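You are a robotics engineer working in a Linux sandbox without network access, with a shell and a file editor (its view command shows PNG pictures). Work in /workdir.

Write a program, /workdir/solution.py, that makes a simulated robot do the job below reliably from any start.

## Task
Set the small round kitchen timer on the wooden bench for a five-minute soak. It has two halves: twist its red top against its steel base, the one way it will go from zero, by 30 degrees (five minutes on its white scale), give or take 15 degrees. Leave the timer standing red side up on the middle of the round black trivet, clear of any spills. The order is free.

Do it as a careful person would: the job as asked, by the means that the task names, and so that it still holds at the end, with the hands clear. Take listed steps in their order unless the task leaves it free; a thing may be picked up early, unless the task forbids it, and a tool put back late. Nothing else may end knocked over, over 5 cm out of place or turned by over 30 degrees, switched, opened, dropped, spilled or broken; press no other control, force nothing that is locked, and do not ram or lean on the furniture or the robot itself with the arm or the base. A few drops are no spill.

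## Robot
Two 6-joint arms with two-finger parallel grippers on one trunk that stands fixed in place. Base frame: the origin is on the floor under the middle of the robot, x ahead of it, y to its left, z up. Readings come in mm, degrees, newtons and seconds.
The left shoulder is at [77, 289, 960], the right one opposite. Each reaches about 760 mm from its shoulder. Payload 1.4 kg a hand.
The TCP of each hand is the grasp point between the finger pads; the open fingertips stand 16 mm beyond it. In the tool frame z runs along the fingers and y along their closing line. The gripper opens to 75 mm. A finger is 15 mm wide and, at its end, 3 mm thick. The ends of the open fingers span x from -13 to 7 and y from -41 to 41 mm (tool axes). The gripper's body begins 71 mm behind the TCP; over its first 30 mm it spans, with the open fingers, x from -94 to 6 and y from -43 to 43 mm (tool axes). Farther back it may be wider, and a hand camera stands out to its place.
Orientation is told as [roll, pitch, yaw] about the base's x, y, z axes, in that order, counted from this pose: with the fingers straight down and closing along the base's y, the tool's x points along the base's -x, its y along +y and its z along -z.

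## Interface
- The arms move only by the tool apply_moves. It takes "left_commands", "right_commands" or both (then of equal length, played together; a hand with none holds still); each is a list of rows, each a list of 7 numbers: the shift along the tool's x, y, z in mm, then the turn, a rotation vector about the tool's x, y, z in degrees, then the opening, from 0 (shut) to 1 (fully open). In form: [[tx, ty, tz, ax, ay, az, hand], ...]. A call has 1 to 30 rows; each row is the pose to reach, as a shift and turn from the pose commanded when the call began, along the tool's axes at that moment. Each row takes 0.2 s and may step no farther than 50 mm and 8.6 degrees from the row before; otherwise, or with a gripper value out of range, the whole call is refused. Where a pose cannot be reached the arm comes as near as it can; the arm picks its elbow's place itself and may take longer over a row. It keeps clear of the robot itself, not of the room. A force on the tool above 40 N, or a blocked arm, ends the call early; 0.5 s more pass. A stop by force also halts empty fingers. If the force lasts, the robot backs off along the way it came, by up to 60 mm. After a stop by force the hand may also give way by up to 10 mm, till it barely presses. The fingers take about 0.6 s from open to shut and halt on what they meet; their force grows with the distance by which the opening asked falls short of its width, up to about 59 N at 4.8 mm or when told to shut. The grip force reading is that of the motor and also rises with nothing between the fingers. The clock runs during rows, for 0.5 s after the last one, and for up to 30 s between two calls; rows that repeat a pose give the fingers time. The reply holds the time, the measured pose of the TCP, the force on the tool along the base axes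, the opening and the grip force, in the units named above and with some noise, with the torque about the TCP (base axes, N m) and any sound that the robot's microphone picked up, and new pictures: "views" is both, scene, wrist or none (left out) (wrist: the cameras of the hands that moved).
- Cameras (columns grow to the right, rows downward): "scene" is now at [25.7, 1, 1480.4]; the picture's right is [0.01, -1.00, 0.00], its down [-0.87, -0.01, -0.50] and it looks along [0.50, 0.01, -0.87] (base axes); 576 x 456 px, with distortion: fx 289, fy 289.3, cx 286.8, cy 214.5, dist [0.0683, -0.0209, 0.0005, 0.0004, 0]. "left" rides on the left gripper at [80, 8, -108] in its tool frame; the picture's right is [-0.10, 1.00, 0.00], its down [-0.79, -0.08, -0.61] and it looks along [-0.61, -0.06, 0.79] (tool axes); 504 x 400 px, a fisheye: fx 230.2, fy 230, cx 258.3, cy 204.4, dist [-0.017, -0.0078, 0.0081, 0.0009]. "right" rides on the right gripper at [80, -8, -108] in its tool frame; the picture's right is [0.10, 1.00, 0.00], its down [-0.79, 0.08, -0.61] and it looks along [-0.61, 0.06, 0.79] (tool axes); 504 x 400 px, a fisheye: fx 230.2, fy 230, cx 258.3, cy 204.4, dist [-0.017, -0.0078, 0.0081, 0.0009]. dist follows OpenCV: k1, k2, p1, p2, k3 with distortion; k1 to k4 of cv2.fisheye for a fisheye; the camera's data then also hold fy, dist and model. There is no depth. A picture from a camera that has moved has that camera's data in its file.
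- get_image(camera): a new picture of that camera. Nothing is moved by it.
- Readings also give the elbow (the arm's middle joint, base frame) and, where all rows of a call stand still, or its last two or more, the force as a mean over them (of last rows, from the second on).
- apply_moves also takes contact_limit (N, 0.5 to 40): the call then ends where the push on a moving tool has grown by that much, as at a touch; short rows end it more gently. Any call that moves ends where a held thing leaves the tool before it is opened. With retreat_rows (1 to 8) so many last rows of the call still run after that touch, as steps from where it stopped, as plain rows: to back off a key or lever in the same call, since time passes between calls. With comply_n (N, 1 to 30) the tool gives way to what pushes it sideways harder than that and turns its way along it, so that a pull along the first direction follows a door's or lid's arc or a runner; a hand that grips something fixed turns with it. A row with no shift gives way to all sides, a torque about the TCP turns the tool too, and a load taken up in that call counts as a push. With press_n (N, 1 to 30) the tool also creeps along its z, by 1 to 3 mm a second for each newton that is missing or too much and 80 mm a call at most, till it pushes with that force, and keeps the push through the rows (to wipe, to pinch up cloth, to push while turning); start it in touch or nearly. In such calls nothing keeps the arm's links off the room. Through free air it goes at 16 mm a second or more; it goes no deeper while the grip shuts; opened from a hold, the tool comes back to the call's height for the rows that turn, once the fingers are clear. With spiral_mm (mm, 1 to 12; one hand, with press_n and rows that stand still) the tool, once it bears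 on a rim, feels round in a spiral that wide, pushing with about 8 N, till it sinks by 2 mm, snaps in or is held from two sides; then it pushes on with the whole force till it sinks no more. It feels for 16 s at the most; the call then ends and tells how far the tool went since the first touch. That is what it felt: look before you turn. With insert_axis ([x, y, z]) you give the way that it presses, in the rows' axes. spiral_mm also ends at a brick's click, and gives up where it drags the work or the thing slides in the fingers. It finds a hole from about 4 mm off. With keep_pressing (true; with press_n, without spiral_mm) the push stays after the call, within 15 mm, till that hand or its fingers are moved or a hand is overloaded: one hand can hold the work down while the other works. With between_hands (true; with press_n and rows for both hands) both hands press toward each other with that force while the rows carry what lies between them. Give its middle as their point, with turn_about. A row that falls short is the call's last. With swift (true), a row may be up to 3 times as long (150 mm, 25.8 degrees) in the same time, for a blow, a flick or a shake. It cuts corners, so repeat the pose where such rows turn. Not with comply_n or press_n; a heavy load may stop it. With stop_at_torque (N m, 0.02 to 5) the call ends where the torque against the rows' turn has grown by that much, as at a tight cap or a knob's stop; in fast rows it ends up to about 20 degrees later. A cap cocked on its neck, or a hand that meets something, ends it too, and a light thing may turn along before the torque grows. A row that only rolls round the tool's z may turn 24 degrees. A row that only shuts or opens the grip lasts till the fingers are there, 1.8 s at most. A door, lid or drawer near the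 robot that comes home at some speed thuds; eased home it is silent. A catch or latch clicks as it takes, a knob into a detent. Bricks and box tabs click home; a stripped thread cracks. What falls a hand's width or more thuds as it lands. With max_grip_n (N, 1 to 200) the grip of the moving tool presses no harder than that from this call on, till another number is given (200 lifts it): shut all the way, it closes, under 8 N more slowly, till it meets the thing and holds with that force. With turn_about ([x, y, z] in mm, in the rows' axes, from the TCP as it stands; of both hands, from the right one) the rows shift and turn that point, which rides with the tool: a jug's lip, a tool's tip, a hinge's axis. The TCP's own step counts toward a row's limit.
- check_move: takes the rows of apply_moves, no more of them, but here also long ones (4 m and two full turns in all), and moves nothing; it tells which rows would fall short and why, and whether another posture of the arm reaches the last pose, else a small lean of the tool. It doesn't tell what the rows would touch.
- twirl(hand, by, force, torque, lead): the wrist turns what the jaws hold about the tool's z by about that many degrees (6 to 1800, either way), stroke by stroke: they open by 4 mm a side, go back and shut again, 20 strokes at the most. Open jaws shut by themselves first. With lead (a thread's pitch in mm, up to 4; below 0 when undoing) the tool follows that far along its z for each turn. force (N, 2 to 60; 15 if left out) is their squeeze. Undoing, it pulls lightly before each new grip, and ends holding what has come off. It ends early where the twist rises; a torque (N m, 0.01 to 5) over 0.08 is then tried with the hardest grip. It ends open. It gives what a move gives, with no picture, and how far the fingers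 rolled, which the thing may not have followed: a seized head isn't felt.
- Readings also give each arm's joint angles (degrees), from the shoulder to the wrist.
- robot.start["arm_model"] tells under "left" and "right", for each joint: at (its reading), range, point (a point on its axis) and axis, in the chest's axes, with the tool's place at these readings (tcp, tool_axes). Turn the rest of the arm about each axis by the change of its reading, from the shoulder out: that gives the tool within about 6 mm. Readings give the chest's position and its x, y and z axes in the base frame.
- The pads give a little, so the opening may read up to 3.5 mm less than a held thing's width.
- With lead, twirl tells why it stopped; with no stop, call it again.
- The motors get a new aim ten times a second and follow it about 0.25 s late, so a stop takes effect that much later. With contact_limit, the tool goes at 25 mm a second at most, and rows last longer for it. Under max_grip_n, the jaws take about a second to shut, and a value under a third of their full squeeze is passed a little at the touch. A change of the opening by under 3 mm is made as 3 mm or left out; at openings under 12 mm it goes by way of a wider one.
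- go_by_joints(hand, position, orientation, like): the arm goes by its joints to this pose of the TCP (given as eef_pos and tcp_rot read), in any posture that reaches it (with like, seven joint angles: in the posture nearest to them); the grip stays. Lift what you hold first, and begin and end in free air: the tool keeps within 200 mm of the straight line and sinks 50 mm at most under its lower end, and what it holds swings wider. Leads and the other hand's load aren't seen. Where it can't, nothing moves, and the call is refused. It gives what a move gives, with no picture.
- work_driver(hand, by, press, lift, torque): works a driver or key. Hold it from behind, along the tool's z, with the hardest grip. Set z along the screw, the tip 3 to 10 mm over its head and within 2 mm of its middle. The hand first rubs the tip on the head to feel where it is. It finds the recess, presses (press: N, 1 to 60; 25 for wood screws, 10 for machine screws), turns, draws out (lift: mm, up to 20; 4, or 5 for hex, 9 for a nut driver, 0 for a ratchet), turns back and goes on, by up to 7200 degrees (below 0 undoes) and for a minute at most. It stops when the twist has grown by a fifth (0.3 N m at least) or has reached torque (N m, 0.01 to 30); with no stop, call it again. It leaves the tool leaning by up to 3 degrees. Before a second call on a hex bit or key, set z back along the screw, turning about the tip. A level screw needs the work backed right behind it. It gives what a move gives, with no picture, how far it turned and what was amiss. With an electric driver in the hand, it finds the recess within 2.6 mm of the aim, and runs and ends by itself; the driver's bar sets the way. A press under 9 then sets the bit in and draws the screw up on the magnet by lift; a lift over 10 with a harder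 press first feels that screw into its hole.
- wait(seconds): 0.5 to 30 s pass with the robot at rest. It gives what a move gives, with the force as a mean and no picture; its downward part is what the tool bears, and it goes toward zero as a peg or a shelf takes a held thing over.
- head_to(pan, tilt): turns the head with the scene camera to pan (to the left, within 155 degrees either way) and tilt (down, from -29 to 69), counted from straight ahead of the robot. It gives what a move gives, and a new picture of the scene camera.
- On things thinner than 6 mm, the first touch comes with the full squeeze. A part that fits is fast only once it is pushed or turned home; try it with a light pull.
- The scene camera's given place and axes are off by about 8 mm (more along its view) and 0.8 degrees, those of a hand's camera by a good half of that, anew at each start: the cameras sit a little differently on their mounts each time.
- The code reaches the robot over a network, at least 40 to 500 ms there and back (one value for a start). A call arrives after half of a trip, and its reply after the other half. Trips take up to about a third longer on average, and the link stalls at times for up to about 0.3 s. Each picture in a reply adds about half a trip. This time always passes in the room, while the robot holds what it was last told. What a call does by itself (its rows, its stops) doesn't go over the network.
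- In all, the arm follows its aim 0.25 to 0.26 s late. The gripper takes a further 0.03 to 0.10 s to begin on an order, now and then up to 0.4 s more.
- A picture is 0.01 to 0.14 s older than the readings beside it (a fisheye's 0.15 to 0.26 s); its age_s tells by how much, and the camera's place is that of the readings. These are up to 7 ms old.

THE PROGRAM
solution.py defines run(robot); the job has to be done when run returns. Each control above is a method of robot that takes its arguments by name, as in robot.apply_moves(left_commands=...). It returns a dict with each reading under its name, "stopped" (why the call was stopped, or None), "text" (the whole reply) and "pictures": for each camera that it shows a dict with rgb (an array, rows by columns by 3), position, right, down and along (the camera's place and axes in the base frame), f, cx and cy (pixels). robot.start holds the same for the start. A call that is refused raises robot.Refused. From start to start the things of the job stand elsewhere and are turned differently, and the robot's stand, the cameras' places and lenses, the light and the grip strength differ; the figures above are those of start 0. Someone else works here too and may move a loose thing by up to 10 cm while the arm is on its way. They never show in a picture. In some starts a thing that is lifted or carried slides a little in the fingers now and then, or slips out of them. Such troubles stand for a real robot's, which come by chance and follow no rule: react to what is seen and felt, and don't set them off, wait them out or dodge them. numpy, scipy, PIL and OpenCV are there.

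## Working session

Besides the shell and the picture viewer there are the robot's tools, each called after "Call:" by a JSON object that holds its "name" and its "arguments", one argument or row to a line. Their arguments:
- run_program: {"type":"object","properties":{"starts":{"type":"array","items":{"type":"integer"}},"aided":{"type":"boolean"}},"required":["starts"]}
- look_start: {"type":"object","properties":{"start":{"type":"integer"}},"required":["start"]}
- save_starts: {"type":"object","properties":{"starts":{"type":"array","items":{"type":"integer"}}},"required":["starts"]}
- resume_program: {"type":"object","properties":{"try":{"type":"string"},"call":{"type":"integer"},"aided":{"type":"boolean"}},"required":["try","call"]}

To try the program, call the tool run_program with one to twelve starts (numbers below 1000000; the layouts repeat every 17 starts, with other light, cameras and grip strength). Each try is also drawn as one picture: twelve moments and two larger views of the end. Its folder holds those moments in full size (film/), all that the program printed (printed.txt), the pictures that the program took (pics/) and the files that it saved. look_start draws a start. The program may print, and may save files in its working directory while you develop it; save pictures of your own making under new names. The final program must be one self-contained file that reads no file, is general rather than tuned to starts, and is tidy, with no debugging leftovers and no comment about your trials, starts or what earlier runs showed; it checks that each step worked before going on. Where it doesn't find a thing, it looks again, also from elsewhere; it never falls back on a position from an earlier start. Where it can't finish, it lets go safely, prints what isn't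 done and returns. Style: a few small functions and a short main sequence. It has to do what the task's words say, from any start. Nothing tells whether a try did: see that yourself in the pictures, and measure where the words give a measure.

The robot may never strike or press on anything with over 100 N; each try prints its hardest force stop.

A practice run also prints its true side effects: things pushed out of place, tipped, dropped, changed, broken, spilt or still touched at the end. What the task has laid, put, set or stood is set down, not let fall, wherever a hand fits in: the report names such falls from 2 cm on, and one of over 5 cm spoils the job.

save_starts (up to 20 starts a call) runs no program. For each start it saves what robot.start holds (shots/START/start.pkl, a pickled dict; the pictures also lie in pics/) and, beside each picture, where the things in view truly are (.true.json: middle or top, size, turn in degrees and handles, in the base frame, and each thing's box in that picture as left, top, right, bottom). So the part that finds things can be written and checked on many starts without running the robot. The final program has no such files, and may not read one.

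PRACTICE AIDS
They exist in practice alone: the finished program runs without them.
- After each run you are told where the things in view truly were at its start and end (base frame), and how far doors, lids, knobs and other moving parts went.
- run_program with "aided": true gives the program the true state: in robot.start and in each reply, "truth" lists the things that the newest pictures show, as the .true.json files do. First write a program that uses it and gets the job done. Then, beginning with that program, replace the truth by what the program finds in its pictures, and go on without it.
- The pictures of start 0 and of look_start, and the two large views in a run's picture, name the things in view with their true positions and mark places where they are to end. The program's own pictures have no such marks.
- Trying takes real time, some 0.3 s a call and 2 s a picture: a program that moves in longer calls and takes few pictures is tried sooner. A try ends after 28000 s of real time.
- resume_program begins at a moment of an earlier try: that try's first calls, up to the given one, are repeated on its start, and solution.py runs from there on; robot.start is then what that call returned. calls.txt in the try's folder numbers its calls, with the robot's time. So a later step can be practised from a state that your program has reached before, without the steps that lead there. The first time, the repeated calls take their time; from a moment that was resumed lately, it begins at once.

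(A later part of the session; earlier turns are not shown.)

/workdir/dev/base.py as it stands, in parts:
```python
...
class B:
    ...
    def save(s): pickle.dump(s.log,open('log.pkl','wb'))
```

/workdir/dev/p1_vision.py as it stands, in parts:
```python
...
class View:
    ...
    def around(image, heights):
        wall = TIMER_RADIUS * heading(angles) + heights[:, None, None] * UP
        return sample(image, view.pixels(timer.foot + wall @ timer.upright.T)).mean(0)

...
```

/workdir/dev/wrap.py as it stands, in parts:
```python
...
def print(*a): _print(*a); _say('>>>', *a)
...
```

Call:
{"name": "run_program", "arguments": {
  "starts": [115,116,117,118,119,120,121,122,123,124,125,126]
}}

```text
start 115: the program ran to its end; ended at 87 s after 45 calls; force stops 0; side effects: none; picture: runs/026_start115/film.png
truly, at the start (base frame, mm): dial middle [558.0, -19.0, 788.0], turned to 0.0 degrees (shut 0.0, open 355.0); kitchen timer middle [558.0, -19.0, 757.0], turned -25.0 degrees; trivet top [553.0, -224.0, 758.0], turned -176.0 degrees; trivet middle [553.0, -224.0, 749.0], turned -176.0 degrees
truly, at the end (base frame, mm): dial middle [555.0, -225.0, 806.0], turned to 31.1 degrees (shut 0.0, open 355.0); kitchen timer middle [555.0, -225.0, 775.0], turned -83.0 degrees; trivet top [553.0, -224.0, 758.0], turned -176.0 degrees; trivet middle [553.0, -224.0, 749.0], turned -176.0 degrees
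truly, parts that move: dial turns from 0 (shut) to 355 (open) degrees: 0 at the start, 0 to 32.6 on the way, 31.1 at the end
The timer is set to five minutes and stands on the middle of the trivet.

start 116: the program ran to its end; ended at 192 s after 100 calls; force stops 0; side effects: none; picture: runs/026_start116/film.png
truly, at the start (base frame, mm): dial middle [589.0, 265.0, 788.0], turned to 0.0 degrees (shut 0.0, open 355.0); kitchen timer middle [589.0, 265.0, 757.0], turned 105.0 degrees; trivet top [543.0, -51.0, 758.0], turned 22.0 degrees; trivet middle [543.0, -51.0, 749.0], turned 22.0 degrees
truly, at the end (base frame, mm): dial middle [545.0, -52.0, 806.0], turned to 31.4 degrees (shut 0.0, open 355.0); kitchen timer middle [545.0, -52.0, 775.0], turned -142.0 degrees; trivet top [543.0, -51.0, 758.0], turned 22.0 degrees
truly, parts that move: dial turns from 0 (shut) to 355 (open) degrees: 0 at the start, 0 to 33.4 on the way, 31.4 at the end; kitchen scale tare button slides from 0 (shut) to 2 (open) mm: -0 at the start, -0 to -0 on the way, -0 at the end
Trouble: the timer has been moved
The timer is set to five minutes and stands on the middle of the trivet.

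start 117: the program ran to its end; ended at 71 s after 42 calls; force stops 0; side effects: none; picture: runs/026_start117/film.png
truly, at the start (base frame, mm): dial middle [532.0, 205.0, 788.0], turned to 0.0 degrees (shut 0.0, open 355.0); kitchen timer middle [532.0, 205.0, 757.0], turned -78.0 degrees; trivet top [544.0, 13.0, 758.0], turned -133.0 degrees; trivet middle [544.0, 13.0, 749.0], turned -133.0 degrees
truly, at the end (base frame, mm): dial middle [551.0, 8.0, 806.0], turned to 30.5 degrees (shut 0.0, open 355.0); kitchen timer middle [551.0, 8.0, 775.0], turned -121.0 degrees; trivet top [544.0, 13.0, 758.0], turned -133.0 degrees
truly, parts that move: dial turns from 0 (shut) to 355 (open) degrees: 0 at the start, 0 to 31.6 on the way, 30.5 at the end; kitchen scale tare button slides from 0 (shut) to 2 (open) mm: -0 at the start, -0 to -0 on the way, -0 at the end
The timer is set to five minutes and stands on the middle of the trivet.

start 118: the program ran to its end; ended at 108 s after 55 calls; force stops 0; side effects: none; picture: runs/026_start118/film.png
truly, at the start (base frame, mm): dial middle [486.0, 108.0, 788.0], turned to 0.0 degrees (shut 0.0, open 355.0); kitchen timer middle [486.0, 108.0, 757.0], turned 129.0 degrees; trivet top [517.0, -138.0, 758.0], turned -160.0 degrees; trivet middle [517.0, -138.0, 749.0], turned -160.0 degrees
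truly, at the end (base frame, mm): dial middle [519.0, -140.0, 806.0], turned to 31.0 degrees (shut 0.0, open 355.0); kitchen timer middle [519.0, -140.0, 775.0], turned -171.0 degrees; trivet top [517.0, -138.0, 758.0], turned -160.0 degrees; trivet middle [517.0, -138.0, 749.0], turned -160.0 degrees
truly, parts that move: dial turns from 0 (shut) to 355 (open) degrees: 0 at the start, 0 to 33.3 on the way, 31 at the end
The timer is set to five minutes and stands on the middle of the trivet.

start 119: the program ran to its end; ended at 156 s after 68 calls; force stops 0; side effects: none; picture: runs/026_start119/film.png
truly, at the start (base frame, mm): dial middle [380.0, 21.0, 788.0], turned to 0.0 degrees (shut 0.0, open 355.0); kitchen timer middle [380.0, 21.0, 757.0], turned 91.0 degrees; trivet top [484.0, -146.0, 758.0], turned -77.0 degrees; trivet middle [484.0, -146.0, 749.0], turned -77.0 degrees; ladle middle [790.0, -170.0, 784.0], turned -178.0 degrees; hydrometer middle [775.0, -68.0, 747.0], turned 90.0 degrees; airlock middle [705.0, -16.0, 758.0], turned 90.0 degrees; measuring jug middle [730.0, 160.0, 812.0], turned -90.0 degrees; sponge middle [680.0, -530.0, 756.0]
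truly, at the end (base frame, mm): dial middle [490.0, -145.0, 806.0], turned to 30.2 degrees (shut 0.0, open 355.0); kitchen timer middle [490.0, -145.0, 775.0], turned -177.0 degrees; trivet top [484.0, -146.0, 758.0], turned -77.0 degrees; trivet middle [484.0, -146.0, 749.0], turned -77.0 degrees
truly, parts that move: dial turns from 0 (shut) to 355 (open) degrees: 0 at the start, 0 to 32.6 on the way, 30.2 at the end
Trouble: the timer has been moved
The timer is set to five minutes and stands on the middle of the trivet.

start 120: the program ran to its end; ended at 96 s after 55 calls; force stops 0; side effects: none; picture: runs/026_start120/film.png
truly, at the start (base frame, mm): dial middle [603.0, 133.0, 788.0], turned to 0.0 degrees (shut 0.0, open 355.0); kitchen timer middle [603.0, 133.0, 757.0], turned -163.0 degrees; trivet top [551.0, -78.0, 758.0], turned 29.0 degrees; trivet middle [551.0, -78.0, 749.0], turned 29.0 degrees
truly, at the end (base frame, mm): dial middle [552.0, -77.0, 806.0], turned to 31.4 degrees (shut 0.0, open 355.0); kitchen timer middle [552.0, -77.0, 775.0], turned -120.0 degrees; trivet top [551.0, -78.0, 758.0], turned 28.0 degrees
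truly, parts that move: dial turns from 0 (shut) to 355 (open) degrees: 0 at the start, 0 to 32.9 on the way, 31.4 at the end
The timer is set to five minutes and stands on the middle of the trivet.

start 121: the program ran to its end; ended at 104 s after 58 calls; force stops 0; side effects: none; picture: runs/026_start121/film.png
truly, at the start (base frame, mm): dial middle [523.0, 65.0, 788.0], turned to 0.0 degrees (shut 0.0, open 355.0); kitchen timer middle [523.0, 65.0, 757.0], turned -103.0 degrees; trivet top [485.0, -115.0, 758.0], turned -148.0 degrees; trivet middle [485.0, -115.0, 749.0], turned -148.0 degrees; ladle middle [790.0, -170.0, 784.0], turned -178.0 degrees; measuring jug middle [730.0, 160.0, 812.0], turned -90.0 degrees; hydrometer middle [775.0, -68.0, 747.0], turned 90.0 degrees; airlock middle [705.0, -16.0, 758.0], turned 90.0 degrees
truly, at the end (base frame, mm): dial middle [487.0, -115.0, 806.0], turned to 31.2 degrees (shut 0.0, open 355.0); kitchen timer middle [487.0, -115.0, 775.0], turned -71.0 degrees; trivet top [485.0, -115.0, 758.0], turned -148.0 degrees; trivet middle [485.0, -115.0, 749.0], turned -148.0 degrees
truly, parts that move: dial turns from 0 (shut) to 355 (open) degrees: 0 at the start, 0 to 32.3 on the way, 31.2 at the end
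Trouble: the timer is not between the fingers
The timer is set to five minutes and stands on the middle of the trivet.

start 122: the program ran to its end; ended at 159 s after 90 calls; force stops 0; side effects: none; picture: runs/026_start122/film.png
truly, at the start (base frame, mm): dial middle [610.0, 210.0, 788.0], turned to 0.0 degrees (shut 0.0, open 355.0); kitchen timer middle [610.0, 210.0, 757.0], turned 65.0 degrees; trivet top [535.0, -89.0, 758.0], turned 126.0 degrees; trivet middle [535.0, -89.0, 749.0], turned 126.0 degrees
truly, at the end (base frame, mm): dial middle [538.0, -88.0, 806.0], turned to 31.5 degrees (shut 0.0, open 355.0); kitchen timer middle [538.0, -88.0, 775.0], turned -169.0 degrees; trivet top [535.0, -89.0, 758.0], turned 126.0 degrees; trivet middle [535.0, -89.0, 749.0], turned 126.0 degrees
truly, parts that move: dial turns from 0 (shut) to 355 (open) degrees: 0 at the start, 0 to 33.6 on the way, 31.5 at the end; kitchen scale tare button slides from 0 (shut) to 2 (open) mm: -0 at the start, -0 to -0 on the way, -0 at the end
The timer is set to five minutes and stands on the middle of the trivet.

start 123: the program ran to its end; ended at 112 s after 55 calls; force stops 0; side effects: none; picture: runs/026_start123/film.png
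truly, at the start (base frame, mm): dial middle [601.0, 188.0, 788.0], turned to 0.0 degrees (shut 0.0, open 355.0); kitchen timer middle [601.0, 188.0, 757.0], turned -166.0 degrees; trivet top [434.0, -11.0, 758.0], turned -98.0 degrees; trivet middle [434.0, -11.0, 749.0], turned -98.0 degrees; measuring jug middle [730.0, 260.0, 812.0], turned -90.0 degrees
truly, at the end (base frame, mm): dial middle [435.0, -13.0, 806.0], turned to 32.1 degrees (shut 0.0, open 355.0); kitchen timer middle [435.0, -13.0, 775.0], turned -130.0 degrees; trivet top [434.0, -11.0, 758.0], turned -98.0 degrees
truly, parts that move: dial turns from 0 (shut) to 355 (open) degrees: 0 at the start, 0 to 34.6 on the way, 32.1 at the end
The timer is set to five minutes and stands on the middle of the trivet.

start 124: the program ran to its end; ended at 160 s after 80 calls; force stops 0; side effects: none; picture: runs/026_start124/film.png
truly, at the start (base frame, mm): dial middle [558.0, 174.0, 788.0], turned to 0.0 degrees (shut 0.0, open 355.0); kitchen timer middle [558.0, 174.0, 757.0], turned -170.0 degrees; trivet top [494.0, -147.0, 758.0], turned 130.0 degrees; trivet middle [494.0, -147.0, 749.0], turned 130.0 degrees; measuring jug middle [780.0, 210.0, 812.0], turned -90.0 degrees
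truly, at the end (base frame, mm): dial middle [498.0, -148.0, 806.0], turned to 30.7 degrees (shut 0.0, open 355.0); kitchen timer middle [498.0, -148.0, 775.0], turned -71.0 degrees; trivet top [494.0, -147.0, 758.0], turned 130.0 degrees; trivet middle [494.0, -147.0, 749.0], turned 130.0 degrees
truly, parts that move: dial turns from 0 (shut) to 355 (open) degrees: 0 at the start, 0 to 32 on the way, 30.7 at the end; kitchen scale tare button slides from 0 (shut) to 2 (open) mm: -0 at the start, -0 to -0 on the way, -0 at the end
Trouble: the timer has been moved
The timer is set to five minutes and stands on the middle of the trivet.

start 125: the program ran to its end; ended at 91 s after 48 calls; force stops 0; side effects: none; picture: runs/026_start125/film.png
truly, at the start (base frame, mm): dial middle [469.0, 175.0, 788.0], turned to 0.0 degrees (shut 0.0, open 355.0); kitchen timer middle [469.0, 175.0, 757.0], turned -49.0 degrees; trivet top [527.0, -54.0, 758.0], turned 178.0 degrees; trivet middle [527.0, -54.0, 749.0], turned 178.0 degrees
truly, at the end (base frame, mm): dial middle [531.0, -57.0, 806.0], turned to 33.1 degrees (shut 0.0, open 355.0); kitchen timer middle [531.0, -57.0, 775.0], turned -63.0 degrees; trivet top [527.0, -54.0, 758.0], turned 178.0 degrees
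truly, parts that move: dial turns from 0 (shut) to 355 (open) degrees: 0 at the start, 0 to 34.3 on the way, 33.1 at the end
The timer is set to five minutes and stands on the middle of the trivet.

start 126: the program ran to its end; ended at 165 s after 90 calls; force stops 0; side effects: none; picture: runs/026_start126/film.png
truly, at the start (base frame, mm): dial middle [630.0, 198.0, 788.0], turned to 0.0 degrees (shut 0.0, open 355.0); kitchen timer middle [630.0, 198.0, 757.0], turned -62.0 degrees; trivet top [543.0, -64.0, 758.0], turned 154.0 degrees; trivet middle [543.0, -64.0, 749.0], turned 154.0 degrees
truly, at the end (base frame, mm): dial middle [551.0, -73.0, 806.0], turned to 30.8 degrees (shut 0.0, open 355.0); kitchen timer middle [551.0, -73.0, 775.0], turned -81.0 degrees; trivet top [543.0, -64.0, 758.0], turned 154.0 degrees
truly, parts that move: dial turns from 0 (shut) to 355 (open) degrees: 0 at the start, 0 to 32.4 on the way, 30.8 at the end
Trouble: the timer is not between the fingers
Trouble: the timer is not between the fingers
The timer is set to five minutes and stands on the middle of the trivet.
```

```bash
cd /workdir && cat > dev/around.py <<'E'
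import glob, os, sys
from PIL import Image, ImageDraw
rows=[]
for run in ("025_start105","025_start111","026_start121","026_start126"):
    pics=sorted(glob.glob(f"runs/{run}/pics/*.png"))
    scenes=[i for i,p in enumerate(pics) if p.endswith("scene.png") and not os.path.basename(p).startswith("000")]
    for i in scenes[1:-1]:
        rows.append((run,pics[i-2:i+1]+[pics[i+2]]))
W,H=330,262
im=Image.new("RGB",(4*W,len(rows)*H))
d=ImageDraw.Draw(im)
for r,(run,ps) in enumerate(rows):
    for c,p in enumerate(ps):
        q=Image.open(p)
        if p.endswith("scene.png"): q=q.crop((170,110,410,300))
        im.paste(q.resize((W,H)),(c*W,r*H)); d.text((c*W+3,r*H+3),run[4:]+" "+os.path.basename(p),fill=(255,255,0))
im.save("dev/around.png"); print(im.size)
E
python3 dev/around.py; for s in 121 126; do grep head_to runs/026_start$s/calls.txt; ls runs/026_start$s/pics | grep png | tr '\n' ' '; echo; done
```

```text
(1320, 1310)
3 6.2 s head_to
20 37.0 s head_to
58 103.7 s head_to
000_left.png 000_right.png 000_scene.png 002_right.png 003_scene.png 005_right.png 008_right.png 010_right.png 012_right.png 013_right.png 014_right.png 025_scene.png 027_right.png 029_right.png 031_right.png 033_right.png 034_right.png 035_right.png 043_right.png 044_right.png 054_right.png 057_right.png 058_right.png 059_right.png 060_right.png 071_right.png 074_scene.png 
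3 6.6 s head_to
22 41.0 s head_to
41 74.0 s head_to
90 164.9 s head_to
000_left.png 000_right.png 000_scene.png 002_right.png 004_scene.png 006_left.png 009_left.png 012_left.png 014_left.png 015_left.png 017_left.png 028_scene.png 030_left.png 033_left.png 035_left.png 038_left.png 039_left.png 040_left.png 052_scene.png 054_left.png 057_left.png 059_left.png 062_left.png 063_left.png 064_left.png 073_left.png 075_left.png 090_right.png 091_right.png 093_right.png 095_right.png 096_right.png 097_right.png 107_right.png 113_scene.png 
```

View /workdir/dev/around.png

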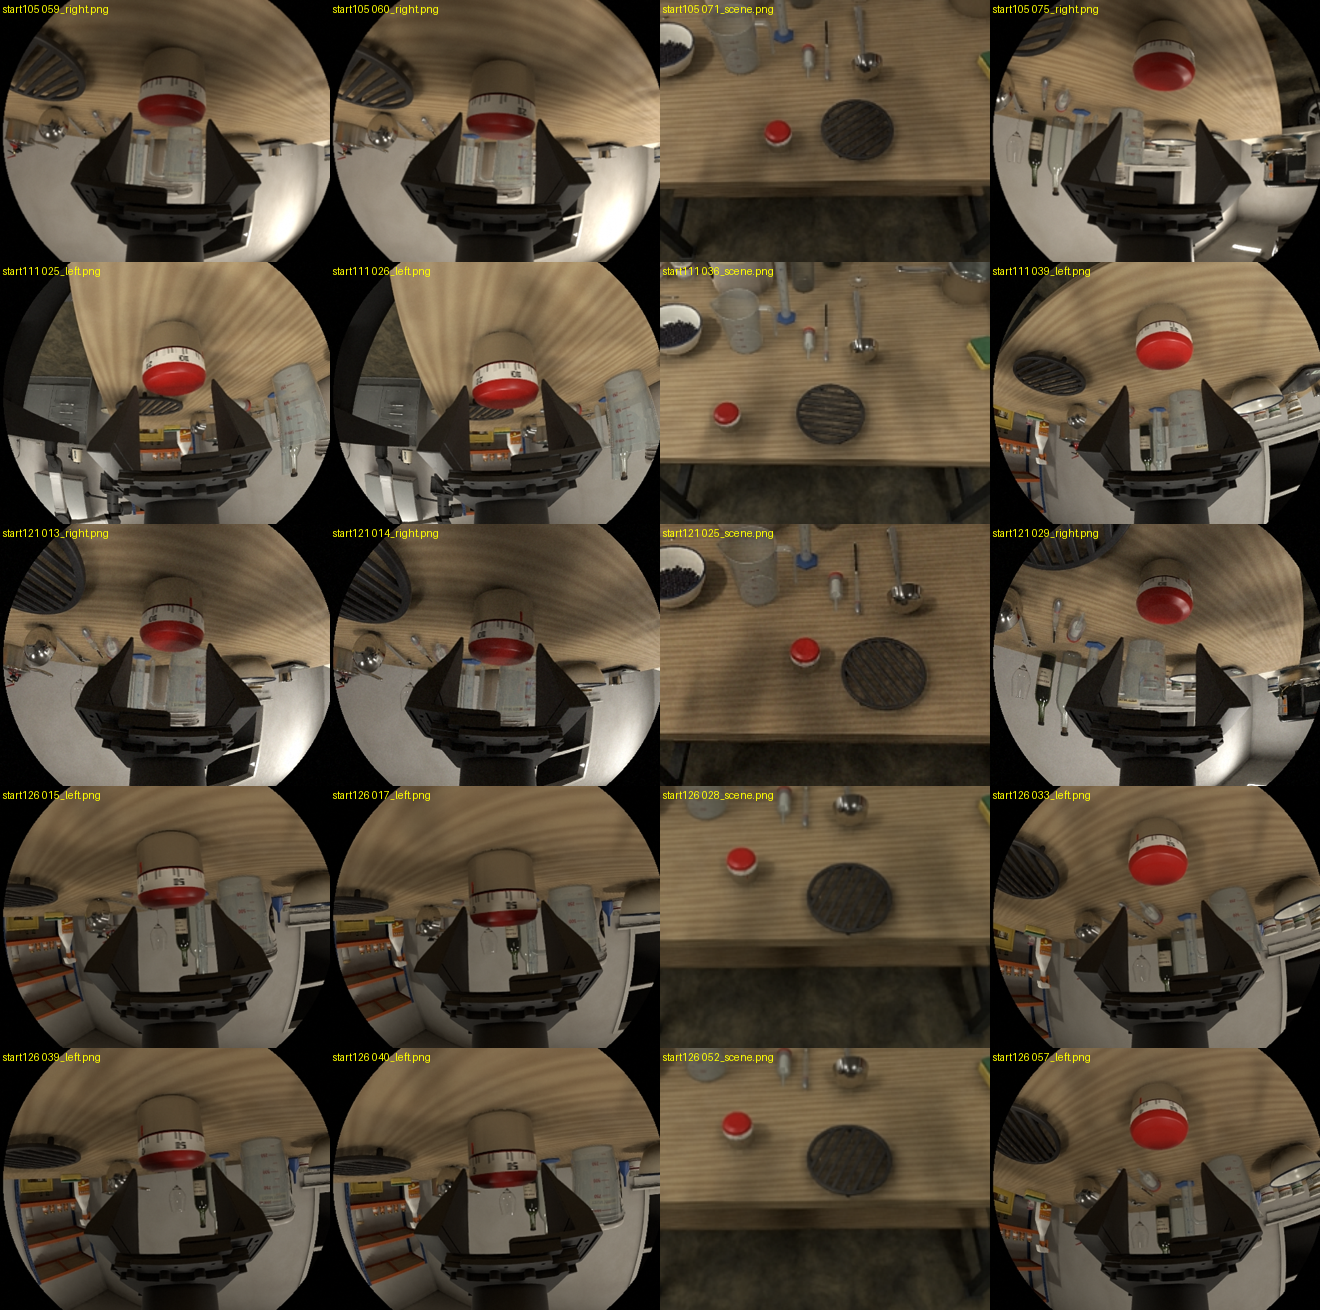

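```bash
cd /workdir && cmp solution.py runs/026_start126/solution.py && cmp solution.py runs/024_start102/solution.py && echo "same as tried"; grep -nE 'truth|open\(|pickle|imwrite|\.save|TODO|debug|start [0-9]' solution.py; grep -n 'print(' solution.py; cat runs/02[456]_start*/printed.txt | sort | uniq -c; grep -l "not between" runs/02[456]_start*/printed.txt | wc -l; grep -l "been moved" runs/02[456]_start*/printed.txt | wc -l
```

```text
same as tried
700:            print("The timer is set to five minutes and stands on the middle of the trivet.")
703:            print("Trouble:", mishap)
707:    print(f"Not done: the timer is not seen to be {missing}.")
     25 The timer is set to five minutes and stands on the middle of the trivet.
      6 Trouble: the timer has been moved
      5 Trouble: the timer is not between the fingers
4
6
```

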